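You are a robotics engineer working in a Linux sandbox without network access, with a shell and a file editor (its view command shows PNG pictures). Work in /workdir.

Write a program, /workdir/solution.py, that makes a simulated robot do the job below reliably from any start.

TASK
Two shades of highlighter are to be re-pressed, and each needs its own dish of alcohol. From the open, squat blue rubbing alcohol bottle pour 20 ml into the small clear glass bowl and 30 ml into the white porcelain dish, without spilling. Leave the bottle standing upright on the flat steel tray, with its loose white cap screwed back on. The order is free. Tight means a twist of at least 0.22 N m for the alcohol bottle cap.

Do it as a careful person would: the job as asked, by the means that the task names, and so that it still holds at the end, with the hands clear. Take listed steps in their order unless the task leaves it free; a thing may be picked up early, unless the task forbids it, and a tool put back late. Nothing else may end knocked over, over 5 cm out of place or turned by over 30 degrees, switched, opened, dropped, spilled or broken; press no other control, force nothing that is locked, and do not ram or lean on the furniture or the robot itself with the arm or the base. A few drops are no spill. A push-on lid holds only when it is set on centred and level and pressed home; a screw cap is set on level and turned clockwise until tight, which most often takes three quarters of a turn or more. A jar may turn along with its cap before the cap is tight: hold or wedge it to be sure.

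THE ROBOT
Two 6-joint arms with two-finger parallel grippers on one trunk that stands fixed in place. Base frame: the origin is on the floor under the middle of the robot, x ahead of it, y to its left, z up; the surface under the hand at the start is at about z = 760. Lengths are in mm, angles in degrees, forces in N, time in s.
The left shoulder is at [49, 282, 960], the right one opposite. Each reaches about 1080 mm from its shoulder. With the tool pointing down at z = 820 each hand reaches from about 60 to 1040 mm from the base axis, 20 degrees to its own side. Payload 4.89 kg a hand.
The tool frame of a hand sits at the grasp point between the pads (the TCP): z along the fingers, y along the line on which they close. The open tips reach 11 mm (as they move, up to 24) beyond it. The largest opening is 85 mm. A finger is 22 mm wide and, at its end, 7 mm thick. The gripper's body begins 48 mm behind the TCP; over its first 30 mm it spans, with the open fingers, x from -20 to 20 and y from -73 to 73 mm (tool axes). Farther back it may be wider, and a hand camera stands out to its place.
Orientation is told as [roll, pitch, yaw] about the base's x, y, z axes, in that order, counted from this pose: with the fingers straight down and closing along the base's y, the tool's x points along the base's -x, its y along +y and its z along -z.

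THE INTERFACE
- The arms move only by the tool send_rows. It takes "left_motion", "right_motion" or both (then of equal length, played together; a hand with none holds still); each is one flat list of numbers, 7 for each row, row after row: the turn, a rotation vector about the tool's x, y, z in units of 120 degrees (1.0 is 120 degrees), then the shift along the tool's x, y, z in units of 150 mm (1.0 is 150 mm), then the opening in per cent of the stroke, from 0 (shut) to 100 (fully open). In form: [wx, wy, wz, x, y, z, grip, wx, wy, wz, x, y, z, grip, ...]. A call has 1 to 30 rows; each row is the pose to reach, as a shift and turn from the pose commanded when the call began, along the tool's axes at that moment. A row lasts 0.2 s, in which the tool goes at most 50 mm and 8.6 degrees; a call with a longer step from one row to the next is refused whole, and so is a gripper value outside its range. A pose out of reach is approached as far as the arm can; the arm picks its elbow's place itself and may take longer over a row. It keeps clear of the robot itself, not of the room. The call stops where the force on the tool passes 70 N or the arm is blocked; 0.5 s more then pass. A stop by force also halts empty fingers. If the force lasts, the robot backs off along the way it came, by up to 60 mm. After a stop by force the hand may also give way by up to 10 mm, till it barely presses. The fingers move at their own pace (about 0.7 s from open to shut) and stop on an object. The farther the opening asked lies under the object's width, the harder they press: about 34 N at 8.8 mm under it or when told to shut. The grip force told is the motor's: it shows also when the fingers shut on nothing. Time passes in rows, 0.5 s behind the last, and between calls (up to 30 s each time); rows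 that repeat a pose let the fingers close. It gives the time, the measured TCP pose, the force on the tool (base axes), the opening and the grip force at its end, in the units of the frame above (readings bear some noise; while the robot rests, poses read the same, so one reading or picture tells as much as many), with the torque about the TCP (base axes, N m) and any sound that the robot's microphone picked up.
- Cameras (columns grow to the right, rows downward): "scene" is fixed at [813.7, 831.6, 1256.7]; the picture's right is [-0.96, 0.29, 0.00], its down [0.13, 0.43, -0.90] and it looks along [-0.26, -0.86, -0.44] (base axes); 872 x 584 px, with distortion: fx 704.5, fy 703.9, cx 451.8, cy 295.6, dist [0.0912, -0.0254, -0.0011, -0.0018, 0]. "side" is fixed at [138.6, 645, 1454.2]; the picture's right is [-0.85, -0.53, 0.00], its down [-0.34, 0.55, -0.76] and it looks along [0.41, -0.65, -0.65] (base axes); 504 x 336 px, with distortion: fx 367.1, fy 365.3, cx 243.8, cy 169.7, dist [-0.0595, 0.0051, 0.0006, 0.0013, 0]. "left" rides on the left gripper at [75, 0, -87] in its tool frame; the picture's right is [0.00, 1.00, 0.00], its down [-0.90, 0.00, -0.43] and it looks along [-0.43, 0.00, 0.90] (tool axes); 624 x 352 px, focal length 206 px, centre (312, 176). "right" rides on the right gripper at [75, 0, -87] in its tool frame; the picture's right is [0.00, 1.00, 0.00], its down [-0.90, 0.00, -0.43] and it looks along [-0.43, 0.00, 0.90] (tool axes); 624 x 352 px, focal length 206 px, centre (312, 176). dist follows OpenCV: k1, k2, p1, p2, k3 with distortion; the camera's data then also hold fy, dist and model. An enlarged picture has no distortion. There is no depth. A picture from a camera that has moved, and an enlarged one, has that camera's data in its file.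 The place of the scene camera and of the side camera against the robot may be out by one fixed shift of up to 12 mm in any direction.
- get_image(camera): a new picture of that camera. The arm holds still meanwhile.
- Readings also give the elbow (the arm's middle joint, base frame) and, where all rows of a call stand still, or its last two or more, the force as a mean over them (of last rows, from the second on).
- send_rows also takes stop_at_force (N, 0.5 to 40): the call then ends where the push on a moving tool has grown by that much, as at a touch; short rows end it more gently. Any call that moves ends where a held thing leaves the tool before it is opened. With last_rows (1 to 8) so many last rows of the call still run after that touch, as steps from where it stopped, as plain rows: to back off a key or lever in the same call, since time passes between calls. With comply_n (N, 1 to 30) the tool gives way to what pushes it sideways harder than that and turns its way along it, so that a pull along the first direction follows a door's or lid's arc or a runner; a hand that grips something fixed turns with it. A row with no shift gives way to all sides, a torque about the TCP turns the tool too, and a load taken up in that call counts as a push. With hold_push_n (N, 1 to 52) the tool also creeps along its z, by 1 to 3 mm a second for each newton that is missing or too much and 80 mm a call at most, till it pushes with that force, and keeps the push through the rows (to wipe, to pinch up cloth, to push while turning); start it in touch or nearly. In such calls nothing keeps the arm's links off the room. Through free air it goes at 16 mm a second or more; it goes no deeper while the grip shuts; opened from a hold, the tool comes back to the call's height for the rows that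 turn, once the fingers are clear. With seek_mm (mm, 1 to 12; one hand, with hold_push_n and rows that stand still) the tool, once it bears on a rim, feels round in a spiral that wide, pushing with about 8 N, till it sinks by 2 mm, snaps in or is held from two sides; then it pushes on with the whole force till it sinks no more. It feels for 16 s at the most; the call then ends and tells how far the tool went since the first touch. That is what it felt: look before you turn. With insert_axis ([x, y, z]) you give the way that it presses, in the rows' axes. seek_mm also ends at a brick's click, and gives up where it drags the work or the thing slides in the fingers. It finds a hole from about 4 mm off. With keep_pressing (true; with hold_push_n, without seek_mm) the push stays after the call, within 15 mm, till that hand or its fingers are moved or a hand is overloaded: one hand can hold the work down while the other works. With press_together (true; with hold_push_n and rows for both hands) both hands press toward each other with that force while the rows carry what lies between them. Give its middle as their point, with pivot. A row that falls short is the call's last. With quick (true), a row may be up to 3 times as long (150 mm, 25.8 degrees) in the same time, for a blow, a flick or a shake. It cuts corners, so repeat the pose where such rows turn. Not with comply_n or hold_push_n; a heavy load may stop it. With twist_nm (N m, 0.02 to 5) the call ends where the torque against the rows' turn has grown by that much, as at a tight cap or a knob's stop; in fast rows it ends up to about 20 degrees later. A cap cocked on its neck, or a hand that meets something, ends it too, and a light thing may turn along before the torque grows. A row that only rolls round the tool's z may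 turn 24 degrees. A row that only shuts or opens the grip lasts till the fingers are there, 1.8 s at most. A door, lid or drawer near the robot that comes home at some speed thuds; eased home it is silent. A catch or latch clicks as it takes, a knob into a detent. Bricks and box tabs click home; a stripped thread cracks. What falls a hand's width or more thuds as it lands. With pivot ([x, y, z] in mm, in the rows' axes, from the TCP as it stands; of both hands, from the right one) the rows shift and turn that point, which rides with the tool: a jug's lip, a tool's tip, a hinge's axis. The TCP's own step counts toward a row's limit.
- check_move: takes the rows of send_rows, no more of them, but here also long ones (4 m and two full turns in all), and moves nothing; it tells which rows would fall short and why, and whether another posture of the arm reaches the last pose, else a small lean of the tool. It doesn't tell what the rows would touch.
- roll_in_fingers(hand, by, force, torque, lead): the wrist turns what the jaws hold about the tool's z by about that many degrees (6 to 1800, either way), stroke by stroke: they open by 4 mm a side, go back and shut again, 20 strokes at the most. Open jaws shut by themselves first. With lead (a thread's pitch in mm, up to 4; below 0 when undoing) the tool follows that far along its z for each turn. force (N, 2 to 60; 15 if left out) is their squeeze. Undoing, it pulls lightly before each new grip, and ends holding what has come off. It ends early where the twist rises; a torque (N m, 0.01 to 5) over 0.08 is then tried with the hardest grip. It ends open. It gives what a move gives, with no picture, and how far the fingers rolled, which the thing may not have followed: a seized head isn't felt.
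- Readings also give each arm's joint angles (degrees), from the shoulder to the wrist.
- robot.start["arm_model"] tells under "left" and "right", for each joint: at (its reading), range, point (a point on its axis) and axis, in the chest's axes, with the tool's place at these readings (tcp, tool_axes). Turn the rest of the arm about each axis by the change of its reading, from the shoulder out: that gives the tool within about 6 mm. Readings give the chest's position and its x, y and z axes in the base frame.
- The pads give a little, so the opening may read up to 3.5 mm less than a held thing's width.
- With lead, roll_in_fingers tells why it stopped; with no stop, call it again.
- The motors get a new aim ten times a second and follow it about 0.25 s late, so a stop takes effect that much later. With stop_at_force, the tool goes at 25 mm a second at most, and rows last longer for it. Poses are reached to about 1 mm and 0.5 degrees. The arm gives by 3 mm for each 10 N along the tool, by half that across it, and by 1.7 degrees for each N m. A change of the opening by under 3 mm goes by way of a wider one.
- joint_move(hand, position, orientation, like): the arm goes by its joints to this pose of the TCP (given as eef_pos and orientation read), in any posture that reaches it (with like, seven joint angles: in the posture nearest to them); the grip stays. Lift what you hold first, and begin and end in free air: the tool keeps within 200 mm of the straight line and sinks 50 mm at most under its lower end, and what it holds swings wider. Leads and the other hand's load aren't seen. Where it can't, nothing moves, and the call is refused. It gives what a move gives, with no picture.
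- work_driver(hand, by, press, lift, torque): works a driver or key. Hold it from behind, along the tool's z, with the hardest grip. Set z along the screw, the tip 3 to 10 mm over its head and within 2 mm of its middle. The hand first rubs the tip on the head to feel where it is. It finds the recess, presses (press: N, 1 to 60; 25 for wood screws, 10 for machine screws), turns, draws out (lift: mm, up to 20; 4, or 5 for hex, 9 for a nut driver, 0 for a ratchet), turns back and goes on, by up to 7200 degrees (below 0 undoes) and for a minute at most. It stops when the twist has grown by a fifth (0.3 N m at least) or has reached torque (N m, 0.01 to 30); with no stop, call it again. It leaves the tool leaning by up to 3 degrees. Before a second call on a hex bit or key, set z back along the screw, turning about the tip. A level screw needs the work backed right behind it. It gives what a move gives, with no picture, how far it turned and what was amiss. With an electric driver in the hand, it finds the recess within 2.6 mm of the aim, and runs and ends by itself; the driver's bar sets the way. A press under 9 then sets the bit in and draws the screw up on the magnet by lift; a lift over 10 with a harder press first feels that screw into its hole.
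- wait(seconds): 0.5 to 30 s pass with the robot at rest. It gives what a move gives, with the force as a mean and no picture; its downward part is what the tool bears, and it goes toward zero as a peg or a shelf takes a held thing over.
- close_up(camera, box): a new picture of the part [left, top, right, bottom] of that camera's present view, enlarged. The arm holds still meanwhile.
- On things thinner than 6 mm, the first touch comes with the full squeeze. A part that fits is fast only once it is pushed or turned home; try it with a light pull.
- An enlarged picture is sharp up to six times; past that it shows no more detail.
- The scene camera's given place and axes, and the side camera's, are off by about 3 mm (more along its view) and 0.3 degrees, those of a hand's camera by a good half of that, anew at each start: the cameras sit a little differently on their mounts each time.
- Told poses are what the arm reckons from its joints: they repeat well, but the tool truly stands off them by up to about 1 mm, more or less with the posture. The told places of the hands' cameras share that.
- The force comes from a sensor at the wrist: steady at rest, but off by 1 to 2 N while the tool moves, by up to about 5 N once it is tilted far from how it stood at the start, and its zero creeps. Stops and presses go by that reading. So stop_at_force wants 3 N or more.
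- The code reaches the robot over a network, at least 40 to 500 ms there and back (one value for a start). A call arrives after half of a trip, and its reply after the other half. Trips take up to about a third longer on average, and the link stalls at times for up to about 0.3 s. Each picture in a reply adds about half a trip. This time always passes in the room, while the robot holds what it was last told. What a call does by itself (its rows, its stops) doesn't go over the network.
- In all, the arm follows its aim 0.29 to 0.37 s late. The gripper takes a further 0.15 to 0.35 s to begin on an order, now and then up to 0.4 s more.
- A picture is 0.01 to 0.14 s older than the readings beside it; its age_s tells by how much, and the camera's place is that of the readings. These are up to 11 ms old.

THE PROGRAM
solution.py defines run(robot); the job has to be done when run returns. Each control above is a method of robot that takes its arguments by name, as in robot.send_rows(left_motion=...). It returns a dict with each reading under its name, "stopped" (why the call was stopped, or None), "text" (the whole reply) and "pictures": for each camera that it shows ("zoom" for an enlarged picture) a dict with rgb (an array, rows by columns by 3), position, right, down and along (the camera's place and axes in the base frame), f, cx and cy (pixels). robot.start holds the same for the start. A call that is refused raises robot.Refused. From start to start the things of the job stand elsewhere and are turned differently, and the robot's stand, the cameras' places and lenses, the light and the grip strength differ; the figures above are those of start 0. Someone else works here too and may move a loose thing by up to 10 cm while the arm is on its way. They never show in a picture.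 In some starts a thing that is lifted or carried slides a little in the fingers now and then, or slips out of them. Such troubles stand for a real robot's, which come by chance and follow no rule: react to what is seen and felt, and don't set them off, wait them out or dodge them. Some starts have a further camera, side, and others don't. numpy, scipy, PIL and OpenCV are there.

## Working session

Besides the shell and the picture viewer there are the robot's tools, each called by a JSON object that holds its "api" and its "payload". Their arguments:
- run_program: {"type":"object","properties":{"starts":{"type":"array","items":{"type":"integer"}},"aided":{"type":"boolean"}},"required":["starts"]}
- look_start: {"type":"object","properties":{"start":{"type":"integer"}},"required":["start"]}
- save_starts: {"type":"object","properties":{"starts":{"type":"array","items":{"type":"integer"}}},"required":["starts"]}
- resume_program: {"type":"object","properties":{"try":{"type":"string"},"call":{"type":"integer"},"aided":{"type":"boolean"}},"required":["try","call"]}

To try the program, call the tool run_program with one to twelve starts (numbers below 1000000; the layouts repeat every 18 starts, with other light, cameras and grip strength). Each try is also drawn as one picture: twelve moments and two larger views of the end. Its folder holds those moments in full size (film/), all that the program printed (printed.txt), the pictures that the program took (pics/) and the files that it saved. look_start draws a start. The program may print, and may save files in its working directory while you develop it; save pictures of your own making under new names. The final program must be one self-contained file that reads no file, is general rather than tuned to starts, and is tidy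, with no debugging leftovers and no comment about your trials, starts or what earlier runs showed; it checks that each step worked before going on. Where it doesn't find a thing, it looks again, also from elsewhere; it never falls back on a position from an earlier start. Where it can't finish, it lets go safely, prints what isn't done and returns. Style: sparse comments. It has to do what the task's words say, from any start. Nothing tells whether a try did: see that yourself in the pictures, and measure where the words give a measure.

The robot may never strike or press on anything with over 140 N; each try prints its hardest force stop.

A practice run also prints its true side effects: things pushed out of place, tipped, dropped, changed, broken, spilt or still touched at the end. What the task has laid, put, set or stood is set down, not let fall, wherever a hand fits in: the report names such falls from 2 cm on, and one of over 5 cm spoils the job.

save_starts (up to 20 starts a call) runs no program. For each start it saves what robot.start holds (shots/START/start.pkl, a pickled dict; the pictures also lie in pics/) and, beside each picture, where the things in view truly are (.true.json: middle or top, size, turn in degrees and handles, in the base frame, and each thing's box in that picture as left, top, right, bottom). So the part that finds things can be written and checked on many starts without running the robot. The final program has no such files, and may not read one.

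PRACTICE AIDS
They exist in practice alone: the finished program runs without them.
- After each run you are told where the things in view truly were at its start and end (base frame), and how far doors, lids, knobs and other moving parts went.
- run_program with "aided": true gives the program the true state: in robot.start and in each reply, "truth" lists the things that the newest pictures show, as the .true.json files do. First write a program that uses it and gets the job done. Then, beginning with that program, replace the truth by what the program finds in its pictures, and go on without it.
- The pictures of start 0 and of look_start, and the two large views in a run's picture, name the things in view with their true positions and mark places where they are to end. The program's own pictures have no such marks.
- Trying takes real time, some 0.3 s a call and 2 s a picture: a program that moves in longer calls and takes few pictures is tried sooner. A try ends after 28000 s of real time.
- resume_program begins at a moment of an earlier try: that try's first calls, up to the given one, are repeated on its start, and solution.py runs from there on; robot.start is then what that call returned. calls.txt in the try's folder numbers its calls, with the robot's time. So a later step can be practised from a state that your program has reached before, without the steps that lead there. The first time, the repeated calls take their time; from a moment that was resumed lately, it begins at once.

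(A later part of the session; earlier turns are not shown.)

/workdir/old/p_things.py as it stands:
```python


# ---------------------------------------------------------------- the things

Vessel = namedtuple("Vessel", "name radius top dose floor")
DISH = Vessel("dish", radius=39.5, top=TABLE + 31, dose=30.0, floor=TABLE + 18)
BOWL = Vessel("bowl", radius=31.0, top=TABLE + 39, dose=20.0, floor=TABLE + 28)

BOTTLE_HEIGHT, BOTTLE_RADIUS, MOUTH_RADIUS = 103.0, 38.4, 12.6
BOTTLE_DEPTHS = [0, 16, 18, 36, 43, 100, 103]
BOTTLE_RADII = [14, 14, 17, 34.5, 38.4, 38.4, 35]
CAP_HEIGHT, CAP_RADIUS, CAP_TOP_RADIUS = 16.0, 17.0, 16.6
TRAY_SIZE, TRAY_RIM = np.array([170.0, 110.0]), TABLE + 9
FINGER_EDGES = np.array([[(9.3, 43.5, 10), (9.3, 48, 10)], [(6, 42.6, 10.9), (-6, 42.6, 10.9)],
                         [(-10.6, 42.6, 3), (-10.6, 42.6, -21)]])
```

```bash
cd /workdir; ls; wc -l p_*.py d_*.py mock.py; cat runs/016_start49/notes.txt
```

```text
__pycache__
a1.py
a2.py
a3.py
a4.py
base.py
d_aid.py
d_cal.py
d_log.py
dev.py
e1.py
e2.py
e3.py
e4.py
e5.py
e6.py
kin.py
lib.py
lib0.py
mk.sh
mock.py
mont.py
old
p_core.py
p_fit.py
p_job.py
p_plan.py
p_pour.py
p_see.py
p_things.py
pics
runs
shots
solution.py
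start0
tmp
  245 p_core.py
   47 p_fit.py
  509 p_job.py
  172 p_plan.py
   42 p_pour.py
  253 p_see.py
   18 p_things.py
   39 d_aid.py
   15 d_cal.py
   81 d_log.py
   95 mock.py
 1516 total
   0.0 > pour dish
   0.0 > survey
   2.0 left [] [450.0, 200.5, 1079.8] [-0.3, 0.0, 0.0] F [-0.7, 0.3, -0.3] Tz 0.00 w 85.20 0.10 
   4.3 right [] [449.6, -199.3, 1080.2] [-0.3, 0.0, 0.0] F [0.0, 0.1, 0.3] Tz 0.00 w 85.20 0.00 
  11.4 #5 spot bottle [ 4. -8.] 0.17
  11.4 #5 spot dish [-2. -1.] 0.72
  11.4 #5 spot cap [-2.  0.] 1.04
  11.4 #5 spot tray [-3.  1.] 0.90
  11.4 #5 spot bowl [-5.  0.] 0.34
  32.0 #6 spot bowl [-4.9 -2.9] 0.45
  32.0    rim bowl [-3.4 -1.9] 1.013 0.96
  51.8 joint_move right [-77.9, -0.2, 0.0, 118.3, 12.1, -68.0, -6.1]
  51.8 > grip_bottle right -25.14
  58.3 #7 spot bottle [-2.4  0.6] 0.60
  58.3 #8 mouth [-1.8  0.5  1.4] tilt 0.47 0 share 1.00 at [ 453.6 -305.3  863.9]
  61.0 #9 mouth [-1.7  1.1  0.9] tilt 0.53 0 share 1.00 at [ 453.8 -304.9  863.4]
  65.0 right ['stop_at_force'] [451.5, -304.2, 807.7] [-0.2, 74.9, 154.6] F [-0.9, -1.2, 0.0] Tz 0.13 w 85.20 0.00 
  65.0 #10 mouth [-0.8  0.4  0.7] tilt 0.26 0 share 1.00 at [ 454.4 -305.5  863.2]
  68.5 right [] [452.6, -304.9, 806.0] [-0.3, 75.0, 154.7] F [-0.1, -1.2, 0.6] Tz 0.08 w 74.00 32.40 
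  71.0 right [] [452.7, -304.6, 887.9] [-0.3, 74.8, 154.8] F [-0.4, -1.0, 0.0] Tz 0.05 w 0.00 26.10 ['stopped in row 6 (right hand): the held thing left the tool; the commanded pose is now the measured one']
  71.0 ! pour Trouble('the right arm was stopped: stopped in row 6 (right hand): the held thing left the tool; the commanded pose is now the measured one')
  71.0 > recover
  73.3 right [] [452.6, -304.6, 887.8] [-0.3, 74.8, 154.8] F [-0.2, -1.2, 0.2] Tz 0.06 w 84.80 0.10 
  74.9 > pour dish
  77.0 > grip_bottle right -23.86
  79.3 #11 spot bottle [-5.7  2. ] 0.62
  79.3 #12 mouth [-1.6  0.7  1.3] tilt 0.34 0 share 1.00 at [ 464.6 -322.2  863.8]
  82.2 #13 mouth [-1.8  1.   0.9] tilt 0.56 0 share 1.00 at [ 464.7 -322.   863.4]
  86.2 right ['stop_at_force'] [463.1, -321.5, 805.9] [0.7, 75.0, 156.8] F [-0.2, -1.1, 0.3] Tz 0.08 w 84.80 0.00 
  86.2 #14 mouth [-0.9  0.5  0.7] tilt 0.24 0 share 1.00 at [ 465.2 -322.4  863.2]
  89.6 right [] [464.0, -321.6, 806.1] [-0.4, 74.8, 155.8] F [-0.4, -1.4, 0.4] Tz 0.12 w 76.00 32.60 
  91.5 #15 mouth [-0.8  0.3 -0. ] tilt 0.26 0 share 1.00 at [ 465.4 -322.5  944.5] HOLD pitch 15.0 slid [0. 0. 0.]
  98.3 #16 spot dish [-1.1  0.9] 1.10
  98.3    rim dish [-0.5  0.2] 0.999 1.00
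  98.3 > fill dish Stance(azimuth=np.float64(15.770424550534024), lean=70, cost=np.float64(0.11061945694823754))
  98.3 #17 mouth [-1.2  0.6 -0.1] tilt 59.78 60 share 1.00 at [ 569.1 -432.   909.8] HOLD pitch 15.0 slid [0. 0. 0.]
 100.6    rim dish [-0.6  0.1] 0.997 1.00
 100.6 #18 VOLUME dish 0.00
 100.6 #19 mouth [-0.8  0.5  0.2] tilt 74.01 74 share 1.00 at [ 584.6 -429.1  860.4] HOLD pitch 15.0 slid [0. 0. 0.]
 107.9    rim dish [-0.4 -0. ] 0.997 1.00
 107.9 #20 VOLUME dish 16.53
 107.9    TOP 85.87 onset 81.00 meant 15.00 got 16.53
 107.9 #21 mouth [-0.5  1.   0.3] tilt 73.89 74 share 0.97 at [ 585.1 -429.7  860.6] HOLD pitch 15.0 slid [0. 0. 0.]
 115.1    rim dish [-0.4  0. ] 0.998 1.00
 115.1 #22 VOLUME dish 25.43
 115.1    TOP 86.72 onset 83.51 meant 9.88 got 8.90
 115.1 #23 mouth [-0.7  0.3  0.1] tilt 76.52 76 share 0.99 at [ 584.7 -428.7  859.1] HOLD pitch 15.0 slid [0. 0. 0.]
 122.3    rim dish [-0.5 -0.1] 0.995 1.00
 122.3 #24 VOLUME dish 30.99
 122.3    TOP 86.92 onset 85.45 meant 4.54 got 5.56
 127.5 > pour bowl
 127.5 #25 mouth [-0.9 -0.5  0.8] tilt 0.35 0 share 1.00 at [ 510.9 -455.2  944.3] HOLD pitch 15.0 slid [0. 0. 0.]
 136.1 #26 spot bowl [-2.3 -1.8] 0.32
 136.1    rim bowl [-1.5 -1.2] 1.001 0.82
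 136.1 > fill bowl Stance(azimuth=np.float64(52.13138034727456), lean=70, cost=np.float64(4.195031627186437))
 136.1 #27 mouth [-0.7  0.3  0.2] tilt 60.08 60 share 1.00 at [835.4 -19.  910.8] HOLD pitch 15.0 slid [0. 0. 0.]
 138.7    rim bowl [-1.9 -0.9] 0.993 0.89
 138.7 #28 VOLUME bowl 0.00
 138.7 #29 mouth [-0.9  0.2  0.1] tilt 79.02 79 share 0.98 at [847.2  -8.  861.9] HOLD pitch 15.0 slid [0. 0. 0.]
 145.8    rim bowl [-2. -1.] 0.990 0.87
 145.8 #30 VOLUME bowl 9.93
 145.8    TOP 89.37 onset 86.13 meant 10.00 got 9.93
 145.8 #31 mouth [-0.5 -0.5  0.1] tilt 79.40 79 share 0.97 at [847.4  -7.7 861.6] HOLD pitch 15.0 slid [0. 0. 0.]
 153.1    rim bowl [-2.  -0.9] 0.991 0.92
 153.1 #32 VOLUME bowl 15.68
 153.1    TOP 90.50 onset 87.96 meant 7.84 got 5.75
 153.1 #33 mouth [-0.7 -0.3 -0.3] tilt 80.97 81 share 0.98 at [847.1  -7.4 856.8] HOLD pitch 15.0 slid [0. 0. 0.]
 160.3    rim bowl [-2.2 -0.9] 0.988 0.99
 160.3 #34 VOLUME bowl 20.57
 160.3    TOP 91.08 onset 89.68 meant 4.32 got 4.90
 165.7 #35 mouth [-0.8 -0.2  0.2] tilt 0.43 0 share 1.00 at [801.8 -72.2 945.7] HOLD pitch 15.0 slid [0. 0. 0.]
 165.7 > stand_bottle [396. 152. 864.]
 170.7 #36 mouth [-1.2 -0.6  0.4] tilt 0.32 0 share 1.00 at [395.5 151.5 945.9] HOLD pitch 15.0 slid [0. 0. 0.]
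 175.3 right ['stop_at_force'] [395.0, 150.6, 808.0] [0.1, 75.2, -136.0] F [2.6, 1.2, -0.1] Tz 0.07 w 76.00 31.70 ["stopped in row 11 (right hand): the force on the tool changed by as much as was asked; the commanded pose now lies on the row's line, as far along as the tool got"]
 175.3 #37 mouth [-1.2 -0.4 -0.2] tilt 0.47 1 share 0.99 at [395.4 151.5 864.3] HOLD pitch 15.2 slid [-0.8 -0.4 -0.5]
 177.5 right [] [394.7, 150.8, 808.0] [0.1, 75.2, -136.5] F [2.6, 0.5, -1.0] Tz 0.13 w 85.20 0.00 
 180.3 #38 mouth [-1.  -1.1  0.3] tilt 0.37 0 share 1.00 at [395.1 151.2 864.8]
 180.3 #39 on tray True [-3.  1. 49.]
 180.3 > close_bottle
 193.1 > take_cap left
 199.8 left [] [465.6, -191.0, 930.5] [-0.1, -0.3, -104.9] F [-0.9, 0.8, 0.0] Tz 0.00 w 59.20 0.00 
 199.8 #40 spot cap [0. 1.] 1.27
 201.5 #41 spot cap [1. 2.] 1.18
 204.0 left ['stop_at_force'] [460.7, -217.9, 787.9] [-0.1, -0.3, -104.9] F [-1.1, -0.7, 0.4] Tz 0.01 w 59.20 0.00 
 205.9 left [] [460.7, -218.0, 787.9] [-0.1, -0.3, -104.9] F [-1.3, -0.5, 0.4] Tz 0.01 w 33.50 32.90 
 207.6 left [] [460.7, -218.0, 787.9] [-0.1, -0.3, -104.9] F [-1.0, -0.2, 0.5] Tz -0.01 w 50.40 0.00 
 211.0 left [] [460.7, -218.1, 787.9] [-0.1, -0.1, -14.9] F [-0.6, 0.7, 0.1] Tz -0.01 w 33.20 33.00 
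 219.2 > grip_bottle right 43.56
 228.4 #42 spot bottle [-0.5 -0.5] 0.55
 228.4 #43 mouth [-1.1 -1.   0. ] tilt 0.41 0 share 1.00 at [395.  151.3 864.5]
 231.3 #44 mouth [-1.3 -1.1 -0.3] tilt 0.59 0 share 1.00 at [395.  151.3 864.2]
 235.2 right ['stop_at_force'] [393.8, 150.4, 807.5] [0.0, 74.8, -136.5] F [2.1, 0.4, -1.1] Tz 0.07 w 85.20 0.10 
 235.2 #45 mouth [-0.5 -0.4 -0.3] tilt 0.21 0 share 1.00 at [395.5 151.8 864.2]
 239.2 right [] [394.7, 150.3, 806.8] [-0.6, 75.0, -137.1] F [2.7, 0.2, -1.3] Tz 0.14 w 76.00 32.70 
 239.2 > seat_cap left right [395.9 152.1 864. ] 43.56
 239.2 #46 mouth [-1.3 -0.6 -0.2] tilt 0.23 0 share 1.00 at [395.7 151.6 864.3]
 249.9 left ['stop_at_force'] [396.5, 151.8, 875.3] [0.1, 0.2, -136.3] F [-1.2, -0.1, -0.1] Tz 0.02 w 32.80 32.60 
 249.9 #47 covered 1.00 cap [ 0.9 -0.   9. ]
 267.8 left ['hold_push_n', 'seek_mm'] [392.2, 155.3, 869.2] [1.3, 0.1, -138.7] F [5.0, -10.2, 6.9] Tz -0.08 w 32.80 32.30 ['the left tool went since the first touch: [-4.2, 3.0, -0.1]']
 267.8 #48 covered 9.50 cap [-3.1  3.   3. ]
 267.8 > screw_cap left right [395.9 152.1 864. ] 43.56
 271.2 left [] [394.1, 153.5, 869.9] [1.6, 0.2, -138.8] F [-1.5, -0.8, 0.1] Tz 0.00 w 45.60 0.20 
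 275.0 left [] [391.5, 158.5, 876.3] [-0.2, 0.6, -86.1] F [7.1, -0.3, 1.3] Tz 0.00 w 33.20 32.70 
 277.7 left ['hold_push_n', 'twist_nm'] [394.9, 154.9, 875.4] [-0.3, 0.9, 174.2] F [15.8, -12.0, 4.3] Tz 0.09 w 33.20 33.30 
 281.0 left [] [399.0, 152.5, 875.6] [-0.5, 1.0, 174.2] F [-1.0, 0.6, -0.3] Tz 0.01 w 46.40 0.00 
 286.3 left [] [389.6, 158.2, 876.3] [-0.8, 0.7, -86.4] F [9.8, -1.4, 2.0] Tz 0.07 w 33.50 32.50 
 289.0 left ['hold_push_n', 'twist_nm'] [393.7, 154.9, 874.8] [-0.4, -0.4, 173.5] F [17.7, -11.9, 3.2] Tz 0.11 w 33.20 33.00 
 292.1 left [] [397.6, 153.2, 874.7] [-0.9, -0.5, 173.6] F [-0.8, -0.2, -0.1] Tz -0.01 w 46.00 0.10 
 297.2 left [] [388.2, 158.4, 875.8] [-0.5, 0.3, -86.4] F [8.8, -2.6, 0.6] Tz 0.04 w 33.20 33.30 
 299.9 left ['hold_push_n', 'twist_nm'] [391.2, 155.3, 874.8] [0.5, 0.0, 173.6] F [18.2, -14.0, 4.4] Tz 0.10 w 33.20 33.00 
 303.2 left [] [396.4, 152.3, 875.9] [0.9, 1.1, 174.2] F [-1.1, 0.5, -0.5] Tz 0.01 w 46.00 0.10 
 306.6 left [] [389.7, 154.4, 874.3] [-0.8, -0.3, -87.8] F [10.6, -17.4, -1.5] Tz -0.55 w 47.60 4.90 
 308.5 left [] [392.0, 154.6, 878.0] [-0.4, 0.0, -87.3] F [16.7, -15.6, 4.4] Tz -0.48 w 25.60 32.20 
 308.5 ! screw_cap Trouble('the cap left the neck')
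 308.5 ! close_bottle Trouble('the cap left the neck')
 308.5 > recover
 311.7 left [] [395.6, 151.2, 879.7] [-0.4, -0.6, -87.8] F [0.1, -3.4, 0.0] Tz -0.09 w 56.00 0.10 
 315.2 right [] [394.4, 150.7, 806.6] [-0.4, 75.3, -137.1] F [2.2, 0.8, -1.2] Tz 0.04 w 85.20 0.20 
 317.5 > close_bottle
 319.8 right [] [415.6, 134.2, 964.5] [4.3, 77.7, -136.6] F [0.5, 1.3, -2.8] Tz 0.04 w 85.60 0.90 ['stops so far: 1, the hardest at 106 N', 'stopped in row 4 (left hand): the force on the tool passed its limit at 106 N (the readings are from after the stop) (hand on the other arm); the commanded pose is now the measured one']
 319.8 ! close_bottle Trouble('the right arm was stopped: stopped in row 4 (left hand): the force on the tool passed its limit at 106 N (the readings are from after the stop) (hand on the other arm); the commanded pose is now the measured one')
 319.8 > recover
 319.8 > close_bottle
 320.8 right [] [416.8, 134.2, 963.5] [2.6, 77.1, -137.5] F [-0.6, 1.7, -2.8] Tz 0.04 w 85.20 0.40 ['stops so far: 1, the hardest at 106 N']
 322.1 right [] [441.8, 108.7, 968.4] [3.0, 75.8, -142.1] F [-2.7, 5.5, -5.3] Tz 0.04 w 86.30 2.50 ['stops so far: 2, the hardest at 106 N', 'stopped in row 4 (left hand): the force on the tool passed its limit at 106 N (the readings are from after the stop) (hand on the other arm); the commanded pose is now the measured one']
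 322.1 ! close_bottle Trouble('the right arm was stopped: stopped in row 4 (left hand): the force on the tool passed its limit at 106 N (the readings are from after the stop) (hand on the other arm); the commanded pose is now the measured one')
 322.1 > recover
 322.1 > close_bottle
 323.1 right [] [434.4, 118.1, 967.5] [1.0, 75.9, -142.0] F [-0.9, 1.6, -3.2] Tz 0.05 w 85.20 0.20 ['stops so far: 2, the hardest at 106 N']
 324.4 right [] [450.9, 103.7, 971.8] [4.9, 75.7, -141.0] F [-6.1, 0.9, -1.3] Tz 0.16 w 86.00 1.40 ['stops so far: 3, the hardest at 106 N', 'stopped in row 4 (left hand): the force on the tool passed its limit at 82 N (the readings are from after the stop) (hand on the other arm); the commanded pose is now the measured one']
 324.4 ! close_bottle Trouble('the right arm was stopped: stopped in row 4 (left hand): the force on the tool passed its limit at 82 N (the readings are from after the stop) (hand on the other arm); the commanded pose is now the measured one')
 324.4 > recover
 324.4 > close_bottle
 325.4 right [] [452.4, 104.0, 971.6] [3.5, 75.6, -142.2] F [-2.2, 3.0, -2.1] Tz -0.04 w 85.60 0.30 ['stops so far: 3, the hardest at 106 N']
 326.7 right [] [467.7, 89.1, 977.2] [7.0, 75.6, -142.1] F [-1.3, 4.5, -3.0] Tz -0.21 w 86.00 1.30 ['stops so far: 4, the hardest at 107 N', 'stopped in row 4 (left hand): the force on the tool passed its limit at 107 N (the readings are from after the stop) (hand on the other arm); the commanded pose is now the measured one']
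 326.7 ! close_bottle Trouble('the right arm was stopped: stopped in row 4 (left hand): the force on the tool passed its limit at 107 N (the readings are from after the stop) (hand on the other arm); the commanded pose is now the measured one')
 326.7 > recover
 326.7 > close_bottle
 327.7 right [] [468.8, 89.0, 976.2] [3.9, 75.4, -144.5] F [-1.9, 3.5, -2.3] Tz -0.08 w 85.60 0.10 ['stops so far: 4, the hardest at 107 N']
 329.0 right [] [488.8, 65.3, 980.3] [4.0, 75.3, -148.4] F [-7.8, 2.9, -4.7] Tz 0.16 w 86.80 2.40 ['stops so far: 5, the hardest at 107 N', 'stopped in row 4 (left hand): the force on the tool passed its limit at 104 N (the readings are from after the stop) (hand on the other arm); the commanded pose is now the measured one']
 329.0 ! close_bottle Trouble('the right arm was stopped: stopped in row 4 (left hand): the force on the tool passed its limit at 104 N (the readings are from after the stop) (hand on the other arm); the commanded pose is now the measured one')
 329.0 > recover
 332.0 left [] [469.8, 93.6, 991.4] [2.2, -5.1, -77.8] F [21.5, 0.6, -4.5] Tz 0.01 w 52.40 0.10 ['stops so far: 5, the hardest at 107 N']
 333.2 left [] [464.9, 118.6, 997.2] [1.5, -7.0, -67.8] F [3.8, -4.1, 0.0] Tz 0.22 w 55.50 0.10 ['stops so far: 6, the hardest at 107 N', 'stopped in row 3 (left hand): the force on the tool passed its limit at 81 N (the readings are from after the stop) (hand on the other arm); the commanded pose is now the measured one']
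 333.2 > recover
 335.5 left [] [465.2, 119.0, 997.8] [1.5, -7.0, -68.1] F [3.3, -2.1, -0.2] Tz 0.13 w 56.00 0.00 ['stops so far: 6, the hardest at 107 N']
 336.9 left [] [459.6, 152.4, 1002.6] [0.4, -1.5, -55.7] F [0.0, -4.8, -0.7] Tz 0.15 w 56.80 0.70 ['stops so far: 7, the hardest at 107 N', 'stopped in row 4 (left hand): the force on the tool passed its limit at 107 N (the readings are from after the stop) (hand on the other arm); the commanded pose is now the measured one']
 336.9 > recover
 338.4 left [] [459.4, 151.4, 1003.1] [0.2, -1.5, -57.1] F [0.0, -5.6, -0.6] Tz 0.20 w 56.40 0.90 ['stops so far: 7, the hardest at 107 N']
 339.6 left [] [455.3, 176.3, 1008.4] [-0.4, -1.6, -47.7] F [1.0, -7.7, 2.3] Tz 0.24 w 56.80 1.70 ['stops so far: 8, the hardest at 107 N', 'stopped in row 3 (left hand): the force on the tool passed its limit at 82 N (the readings are from after the stop) (hand on the other arm); the commanded pose is now the measured one']
 339.6 > recover
 340.9 left [] [455.2, 176.2, 1008.1] [-0.6, -1.6, -48.6] F [-0.4, -7.3, 1.3] Tz 0.22 w 56.80 2.50 ['stops so far: 8, the hardest at 107 N']
 342.0 left [] [450.4, 205.3, 1012.9] [0.2, -0.5, -36.7] F [-0.7, -4.2, 0.7] Tz 0.12 w 64.00 2.10 ['stops so far: 9, the hardest at 107 N', 'stopped in row 3 (left hand): the force on the tool passed its limit at 99 N (the readings are from after the stop) (hand on the other arm); the commanded pose is now the measured one']
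 342.0 > recover
 343.1 left [] [450.1, 203.7, 1013.7] [-0.1, -0.7, -37.8] F [-0.2, -10.0, -0.1] Tz 0.26 w 57.20 3.20 ['stops so far: 9, the hardest at 107 N']
 344.2 left [] [446.2, 228.4, 1017.9] [-0.7, -0.7, -29.6] F [0.2, -9.7, 3.1] Tz 0.26 w 57.20 4.90 ['stops so far: 10, the hardest at 107 N', 'stopped in row 3 (left hand): the force on the tool passed its limit at 83 N (the readings are from after the stop) (hand on the other arm); the commanded pose is now the measured one']
 344.2 > recover
 345.6 left [] [445.5, 228.8, 1017.4] [-0.7, -0.6, -29.9] F [0.1, -8.3, 1.0] Tz 0.23 w 58.00 4.00 ['stops so far: 10, the hardest at 107 N']
 346.7 left [] [439.6, 255.2, 1022.7] [-0.3, -0.4, -21.5] F [-0.4, -9.4, 1.0] Tz 0.24 w 58.00 4.80 ['stops so far: 11, the hardest at 107 N', 'stopped in row 3 (right hand): the force on the tool passed its limit at 106 N (the readings are from after the stop) (hand on the other arm); the commanded pose is now the measured one']
 346.7 > recover
 346.7 ML 0.0 16.5 25.4 31.0 0.0 9.9 15.7 20.6
```

```bash
cd /workdir; cat p_core.py p_things.py p_plan.py
```

```text
"""Pour two measures of alcohol, screw the cap on and stand the bottle on the tray."""

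from collections import namedtuple
from itertools import islice, product

import cv2
import numpy as np
from scipy import ndimage
from scipy.optimize import brentq, least_squares
from scipy.spatial.transform import Rotation

# Lengths in mm, angles in degrees, volumes in ml.
TABLE = 760.0
UP = np.array([0.0, 0.0, 1.0])
TOOL_DOWN = np.diag([-1.0, 1.0, -1.0])
CAMERA_AT = np.array([75.0, 0.0, -87.0])
CAMERA_PITCH = 25.5


class Trouble(Exception):
    pass


# ---------------------------------------------------------------- geometry

def unit(v):
    v = np.asarray(v, float)
    return v / np.maximum(np.linalg.norm(v, axis=-1, keepdims=True), 1e-9)


def turn(axis, degrees):
    return Rotation.from_rotvec(unit(axis) * np.radians(degrees)).as_matrix()


def heading(azimuth):
    return np.array([np.cos(np.radians(azimuth)), np.sin(np.radians(azimuth)), 0.0])


def azimuth_of(v):
    return np.degrees(np.arctan2(v[1], v[0]))


def angle_between(a, b):
    return np.degrees(np.arccos(np.clip(unit(a) @ unit(b), -1, 1)))


def at_height(p, z):
    return np.array([p[0], p[1], z], float)


def apart(a, b):
    return np.hypot(a[0] - b[0], a[1] - b[1])


def ring(centre, radius, angles, axis=UP):
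    """Points of a circle; angles count from the direction nearest to +x."""
    second = unit(np.cross(axis, [1.0, 0.0, 0.0] if abs(axis[0]) < 0.99 else -UP))
    a = np.radians(angles)[:, None]
    return centre + radius * (np.cos(a) * np.cross(second, axis) + np.sin(a) * second)


def straight(start, end, mm, degrees):
    (p0, r0), (p1, r1) = start, end
    swing = Rotation.from_matrix(r1 @ r0.T).as_rotvec()
    steps = max(np.linalg.norm(p1 - p0) / mm, np.degrees(np.linalg.norm(swing)) / degrees, 1)
    n = int(np.ceil(steps - 1e-9))
    return [(p0 + (p1 - p0) * s, Rotation.from_rotvec(swing * s).as_matrix() @ r0)
            for s in np.arange(1, n + 1) / n]


# ---------------------------------------------------------------- arms

class Arm:
    def __init__(self, robot, name):
        self.robot, self.name = robot, name
        self.side = 1 if name == "left" else -1
        model = robot.start["arm_model"][name]
        points, axes = np.array(model["point"]), np.array(model["axis"])
        self.base = np.array(robot.start["chest position"]) + points[0]
        self.upper = np.linalg.norm(np.cross(points[3] - points[1], axes[1]))
        self.fore = np.linalg.norm(np.cross(points[4] - points[3], axes[1]))
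        self.offset = abs((points[5] - points[0]) @ axes[1])
        self.wrist = abs((points[6] - points[5]) @ axes[5])
        self.hand = (np.array(model["tcp"]) - points[5]) @ np.array(model["tool_axes"])[2]
        self.limits = np.array(model["range"])[[0, 1, 3, 4, 5, 6]]
        self.view = robot.start["pictures"][name]
        self.lens_at, self.balance = lens_place(self.view), white_balance(self.view)
        self.reply = robot.start
        self.aim = self.pose
        self.grip = min(100.0, self.width / 0.85)

    def reading(self, key):
        return np.array(self.reply[f"{self.name}_{key}"], float)

    @property
    def pose(self):
        turned = Rotation.from_euler("xyz", self.reading("orientation"), degrees=True)
        return self.reading("eef_pos"), turned.as_matrix() @ TOOL_DOWN

    @property
    def width(self):
        return float(self.reading("gripper_width"))

    @property
    def flipped(self):
        return self.reading("joint angles")[5] < 0

    def holds(self, size):
        return -6 < self.width - size < 2

    def joints(self, p, r, flipped):
        """Elbow-up joint angles for poses, and the reach that is left."""
        def dot(a, b):
            return (a * b).sum(-1)

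        x, z = r[..., 0], r[..., 2]
        sign = -1 if flipped else 1
        centre = p - self.hand * z - self.base
        out = np.maximum(np.hypot(centre[..., 0], centre[..., 1]), self.offset + 1e-6)
        pan = np.arctan2(centre[..., 1], centre[..., 0]) + self.side * np.arcsin(self.offset / out)
        ahead = np.stack([np.cos(pan), np.sin(pan), 0 * pan], -1)
        across = np.cross(UP, ahead)
        link = sign * unit(np.cross(z, across))
        knee = centre - self.wrist * link
        far, high = dot(knee, ahead), knee[..., 2]
        a, b = self.upper, self.fore
        elbow = np.arccos(np.clip((far ** 2 + high ** 2 - a * a - b * b) / (2 * a * b), -1, 1))
        lift = np.arctan2(far, high) - np.arctan2(b * np.sin(elbow), a + b * np.cos(elbow))
        pitch = lift + elbow + np.pi / 2 - np.arctan2(dot(link, ahead), link[..., 2])
        low = np.radians(self.limits[3].mean()) - np.pi
        pitch = (pitch - low) % (2 * np.pi) + low
        yaw = sign * np.arccos(np.clip(-self.side * dot(z, across), -1, 1))
        roll = self.side * np.arctan2(dot(np.cross(link, x), z), -dot(link, x))
        angles = np.degrees(np.stack([-self.side * pan, lift, elbow, pitch, yaw, roll], -1))
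        return angles, a + b - np.hypot(far, high)

    def strain(self, poses, flipped):
        """Small for easy poses, infinite for those the arm can't take."""
        q, spare = self.joints(np.array([p for p, _ in poses]), np.array([r for _, r in poses]), flipped)
        room = np.minimum(q - self.limits[:, 0], self.limits[:, 1] - q)
        bend = np.abs(np.abs(q[:, 4]) - 90).max()
        if spare.min() < 4 or room.min() < 5 or bend > 68 or q[:, 2].max() > 152:
            return np.inf
        return (bend / 45) ** 2 + 20 / spare.min() + max(q[:, 2].max() - 135, 0) / 10

    def play(self, poses, grip=None, **options):
        """Run through the poses; returns why it stopped, or None."""
        if grip is not None:
            self.grip = grip
        for first in range(0, len(poses), 30):
            part = poses[first:first + 30]
            origin, axes = self.aim
            rows = []
            for p, r in part:
                rows += list(Rotation.from_matrix(axes.T @ r).as_rotvec(degrees=True) / 120)
                rows += list(axes.T @ (p - origin) / 150) + [self.grip]
            motion = {f"{self.name}_motion": [float(v) for v in rows]}
            self.reply = self.robot.send_rows(**motion, **options)
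            short = "out of reach" in self.reply["text"]
            self.aim = part[-1]
            if self.reply["stopped"] or short or "hold_push_n" in options:
                self.aim = self.pose
            if self.reply["stopped"] or short:
                return self.reply["stopped"] or "out of reach"
        return None

    def follow(self, poses, mm=45.0, degrees=8.2, **options):
        """Through the poses, with further ones between those that lie far apart."""
        rows = [step for a, b in zip([self.aim] + poses, poses) for step in straight(a, b, mm, degrees)]
        why = self.play(rows, **options)
        if why:
            raise Trouble(f"the {self.name} arm was stopped: {why}")

    def go(self, p, r=None, mm=40.0, degrees=8.0, rest=0, **options):
        end = (np.asarray(p, float), self.aim[1] if r is None else r)
        return self.play(straight(self.aim, end, mm, degrees) + [end] * rest, **options)

    def shift(self, by, **options):
        return self.go(self.aim[0] + by, **options)

    def travel(self, p, r=None, **options):
        why = self.go(p, r, **options)
        if why:
            raise Trouble(f"the {self.name} arm was stopped: {why}")

    def trim(self, p, r):
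        """Take out what is left between a pose and the measured one."""
        self.aim = self.pose
        return self.go(p, r, rest=1)

    def fingers(self, opening):
        self.play([self.aim] * 3, grip=float(np.clip(opening / 0.85, 0, 100)))

    def repose(self, p, r, flipped):
        q, _ = self.joints(p, r, flipped)
        angles = Rotation.from_matrix(r @ TOOL_DOWN).as_euler("xyz", degrees=True)
        self.reply = self.robot.joint_move(
            hand=self.name, position=p.tolist(), orientation=angles.tolist(),
            like=np.insert(q, 2, 0.0).tolist())
        self.aim = self.pose

    def placed(self, pic):
        p, r = self.pose
        return dict(pic, position=p + r @ self.lens_at, rgb=pic["rgb"] * self.balance)

    def picture(self):
        return self.placed(self.robot.get_image(camera=self.name)["pictures"][self.name])

    def close_up(self, centre, radius, axis=UP):
        """An enlarged picture that holds a circle."""
        size = np.array(self.view["rgb"].shape[1::-1])
        circle = ring(centre, radius, np.arange(0, 360, 20), axis)
        seen = project(self.placed(aimed(self.view, self.pose[1])), circle)
        low, high = np.clip(seen.min(0), 0, size), np.clip(seen.max(0), 0, size)
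        half = size / 2 * np.clip(((high - low) / size).max(), 1 / 6, 1)
        middle = np.clip((low + high) / 2, half, size - half)
        box = [int(round(v)) for v in (*(middle - half), *(middle + half))]
        return self.placed(self.robot.close_up(camera=self.name, box=box)["pictures"]["zoom"])


# ---------------------------------------------------------------- pictures

def aimed(pic, tool_axes):
    lens = tool_axes @ turn([0, 1, 0], -CAMERA_PITCH)
    return dict(pic, right=lens[:, 1], down=-lens[:, 0], along=lens[:, 2])


def project(pic, points):
    v = np.asarray(points, float) - pic["position"]
    depth = np.maximum(v @ pic["along"], 1e-3)
    x, y = v @ pic["right"] / depth, v @ pic["down"] / depth
    return np.stack([pic["cx"] + pic["f"] * x, pic["cy"] + pic["f"] * y], -1) - 0.5


def sample(image, pixels):
    """Image values at the pixels; NaN outside the picture."""
    pixels = np.clip(pixels, -9, 9999).astype(np.float32)
    flat = pixels.reshape(-1, pixels.shape[-2], 2)
    values = cv2.remap(image.astype(np.float32), flat[..., 0], flat[..., 1], cv2.INTER_LINEAR,
                       borderMode=cv2.BORDER_CONSTANT, borderValue=(np.nan,) * 3)
    return values.reshape(pixels.shape[:-1] + image.shape[2:])


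def log_colour(pic, blur=0.8):
    return np.log(cv2.GaussianBlur(pic["rgb"].astype(np.float32), (0, 0), blur) + 8)


# ---------------------------------------------------------------- the things

# sure: the score from which a thing counts as seen. floor: the lowest the hand goes beside a vessel.
Thing = namedtuple("Thing", "name radius top sure dose floor", defaults=(None, None))
BOTTLE = Thing("bottle", radius=38.4, top=TABLE + 103, sure=0.15)
CAP = Thing("cap", radius=17.0, top=TABLE + 16, sure=0.55)
TRAY = Thing("tray", radius=102.0, top=TABLE + 9, sure=0.68)
DISH = Thing("dish", radius=40.1, top=TABLE + 31, sure=0.3, dose=30.0, floor=TABLE + 8)
BOWL = Thing("bowl", radius=30.9, top=TABLE + 39, sure=0.23, dose=20.0, floor=TABLE + 27)

BOTTLE_HEIGHT, MOUTH_RADIUS, NECK_RADIUS = 103.0, 12.6, 14.0
BOTTLE_DEPTHS = [0, 16, 18, 36, 43, 100, 103]
BOTTLE_RADII = [14, 14, 17, 34.5, 38.4, 38.4, 35]
TRAY_SIZE, TRAY_FLOOR = np.array([170.0, 110.0]), TABLE + 1
FINGER_EDGES = np.array([[(9.3, 43.5, 10), (9.3, 48, 10)], [(6, 42.6, 10.9), (-6, 42.6, 10.9)],
                         [(-10.6, 42.6, 3), (-10.6, 42.6, -21)]])


# ---------------------------------------------------------------- planning

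GRASP_HEIGHT, GRASP_PITCH, GRASP_SHORT = 46.0, 15.0, 2.0
CARRY = TABLE + 185  # height of the mouth on the way
LOOK_TILT, READY_TILT, FULL_TILT = 60.0, 75.0, 97.0

Stance = namedtuple("Stance", "azimuth lean cost")
NO_STANCE = Stance(0, 0, np.inf)


class Hold:
    """The bottle in the hand: its mouth and its axes (ahead, left, up) in the tool frame."""

    def __init__(self, pitch=GRASP_PITCH, mouth=None):
        self.pitch = pitch
        self.axes = turn([0, 1, 0], pitch) @ np.array([[0.0, 0, 1], [0, -1, 0], [1, 0, 0]])
        self.plain = self.axes @ [GRASP_SHORT, 0, BOTTLE_HEIGHT - GRASP_HEIGHT]
        self.mouth = self.plain if mouth is None else mouth

    @property
    def slid(self):
        return np.linalg.norm(self.mouth - self.plain)

    def for_standing(self):
        """The same foot, but never a hand so flat that it would meet the table."""
        steeper = Hold(max(self.pitch, GRASP_PITCH - 1))
        return Hold(steeper.pitch, self.mouth + BOTTLE_HEIGHT * (steeper.axes - self.axes)[:, 2])


def hand_outline():
    """Points on the open hand and the wrist, in the tool frame."""
    corners = [(11, 45, 14), (11, 50, -20), (14, 68, -26), (14, 73, -50), (14, 73, -92)]
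    finger = np.concatenate([np.linspace(a, b, 5) for a, b in zip(corners, corners[1:])])
    parts = [finger * [x, y, 1] for x in (-1, 1) for y in (-1, 1)]
    parts.append([(x, y, z) for x, z in ((-55, -84), (-55, -121), (87, -84), (96, -107))
                  for y in (-20, 20)])
    for radius, z in ((38, -102), (38, -150), (38, -195), (58, -242)):
        parts.append(ring(np.array([0, 0, z]), radius, np.arange(0, 360, 30)))
    return np.concatenate(parts)


HAND = hand_outline()
BOTTLE_POINTS = np.concatenate([
    ring(-depth * UP, np.interp(depth, BOTTLE_DEPTHS, BOTTLE_RADII), np.arange(0, 360, 15))
    for depth in np.linspace(0, BOTTLE_HEIGHT, 24)])


def upright_pose(hold, mouth, azimuth):
    r = turn(UP, azimuth) @ hold.axes.T
    return mouth - r @ hold.mouth, r


def tilted_pose(hold, lip, stance, tilt):
    way = heading(stance.azimuth + stance.lean)
    tip = turn(np.cross(UP, way), tilt)
    r = tip @ turn(UP, stance.azimuth) @ hold.axes.T
    return lip - tip @ way * MOUTH_RADIUS - r @ hold.mouth, r


def load_points(hold, pose):
    p, r = pose
    return p + np.concatenate([HAND, hold.mouth + BOTTLE_POINTS @ hold.axes.T]) @ r.T


def lip_height(hold, stance, tilt, vessel, floor):
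    """The lowest lip that keeps hand and bottle over the vessel's rim and over the floor."""
    points = load_points(hold, tilted_pose(hold, np.zeros(3), stance, tilt))
    near = np.hypot(points[:, 0], points[:, 1]) < vessel.radius + 12
    return (np.where(near, max(vessel.top, floor), floor) + 6 - points[:, 2]).max()


def way_to_look(hold, place, stance):
    """From upright at carrying height to a tilt at which the hand's camera sees the vessel."""
    poses = []
    for tilt in np.linspace(0, LOOK_TILT, 13):
        left = 1 - tilt / LOOK_TILT
        height = max(lip_height(hold, stance, tilt, BOWL, TABLE + 62), CARRY - tilt)
        lip = at_height(place, height) - (15 + 60 * left) * heading(stance.azimuth)
        poses.append(tilted_pose(hold, lip, stance, tilt))
    return poses


def pouring_lip(hold, place, stance, vessel):
    return at_height(place, max(lip_height(hold, stance, t, vessel, vessel.floor)
                                for t in (READY_TILT, FULL_TILT)))


def azimuths_toward(arm, place):
    return azimuth_of(place[:2] - arm.base[:2]) + np.arange(-64, 65, 8)


def best_stance(arm, hold, place, vessel, crowding):
    best = NO_STANCE
    for lean in (70, -70, 60, -60, 80, -80, 90, -90):
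        height = pouring_lip(hold, place, Stance(0, lean, 0), vessel)[2]
        lip = at_height(place, height)
        for azimuth in azimuths_toward(arm, place):
            stance = Stance(azimuth, lean, 0)
            poses = [tilted_pose(hold, lip, stance, t) for t in (READY_TILT, FULL_TILT)]
            cost = arm.strain(poses, True) + abs(abs(lean) - 70) / 5
            if np.isfinite(cost):
                cost += crowding(load_points(hold, poses[0]), vessel)
            if cost < best.cost and np.isfinite(arm.strain(way_to_look(hold, place, stance), True)):
                best = Stance(azimuth, lean, cost)
    return best


def hover_pose(place, azimuth, higher=0.0):
    """Where the open hand looks at the standing bottle."""
    return upright_pose(Hold(), at_height(place, BOTTLE.top + 90 + higher) - 100 * heading(azimuth), azimuth)


def sides(arm, hold, place, crowding):
    """The stances from which to take the bottle at a place, or to leave it there."""
    for azimuth in azimuths_toward(arm, place):
        p, r = upright_pose(hold, at_height(place, BOTTLE.top), azimuth)
        back = p - 55 * heading(azimuth)
        cost = arm.strain([(p, r), (back, r), (p + (CARRY - BOTTLE.top) * UP, r),
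                           hover_pose(place, azimuth), hover_pose(place, azimuth, 60)], True)
        if np.isfinite(cost):
            swept = np.concatenate([point + HAND @ r.T for point in np.linspace(p, back, 4)])
            yield Stance(azimuth, 0, cost + crowding(swept, BOTTLE))


def best_side(arm, hold, place, crowding):
    return min(sides(arm, hold, place, crowding), key=lambda side: side.cost, default=NO_STANCE)


def down_pose(p, azimuth):
    """Fingers straight down, the camera on the side of that azimuth."""
    return np.asarray(p, float), turn(UP, azimuth + 180) @ TOOL_DOWN


def leaning_pose(p, lean):
    return np.asarray(p, float), turn([0, 1, 0], -lean) @ TOOL_DOWN


def swing(arm, hold, mouth, azimuth):
    """Upright poses that take the bottle round the shoulder to a place."""
    def polar(point, facing):
        out = point - arm.base
        pan = azimuth_of(out)
        return np.array([np.hypot(out[0], out[1]), pan, point[2], (facing - pan + 180) % 360 - 180])

    p, r = arm.aim
    first, last = polar(p + r @ hold.mouth, azimuth_of(r @ hold.axes[:, 0])), polar(mouth, azimuth)
    change = last - first
    length = np.linalg.norm([change[0], np.radians(change[1]) * max(first[0], last[0]), change[2]])
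    n = int(np.ceil(max(length / 36, abs(change[1] + change[3]) / 6.5))) + 2
    steps = np.cumsum(np.minimum(np.minimum(np.arange(n), np.arange(n)[::-1]) + 1, 3))
    poses = []
    for out, pan, z, aside in first + change * (steps / steps[-1])[:, None]:
        poses.append(upright_pose(hold, at_height(arm.base + out * heading(pan), z), pan + aside))
    return poses


def glide(arm, p, azimuth):
    """A straight way for the downward hand, turning as its wrist allows."""
    q = [arm.joints(*pose, False)[0] for pose in (arm.aim, down_pose(p, azimuth))]
    turned = arm.side * ((q[1] - q[0]) @ [-1, 0, 0, 0, 0, 1])
    n = int(np.ceil(max(np.linalg.norm(p - arm.aim[0]) / 40, abs(turned) / 8, 1)))
    return [down_pose(p + (arm.aim[0] - p) * s, azimuth - turned * s) for s in np.linspace(1, 0, n + 1)[1:]]


def pouring_pose(hold, place, stance, vessel, tilt):
    """The lip stays short of the middle, since the stream falls ahead of it."""
    lip = at_height(place, lip_height(hold, stance, tilt, vessel, vessel.floor))
    return tilted_pose(hold, lip - 5 * heading(stance.azimuth + stance.lean), stance, tilt)
```

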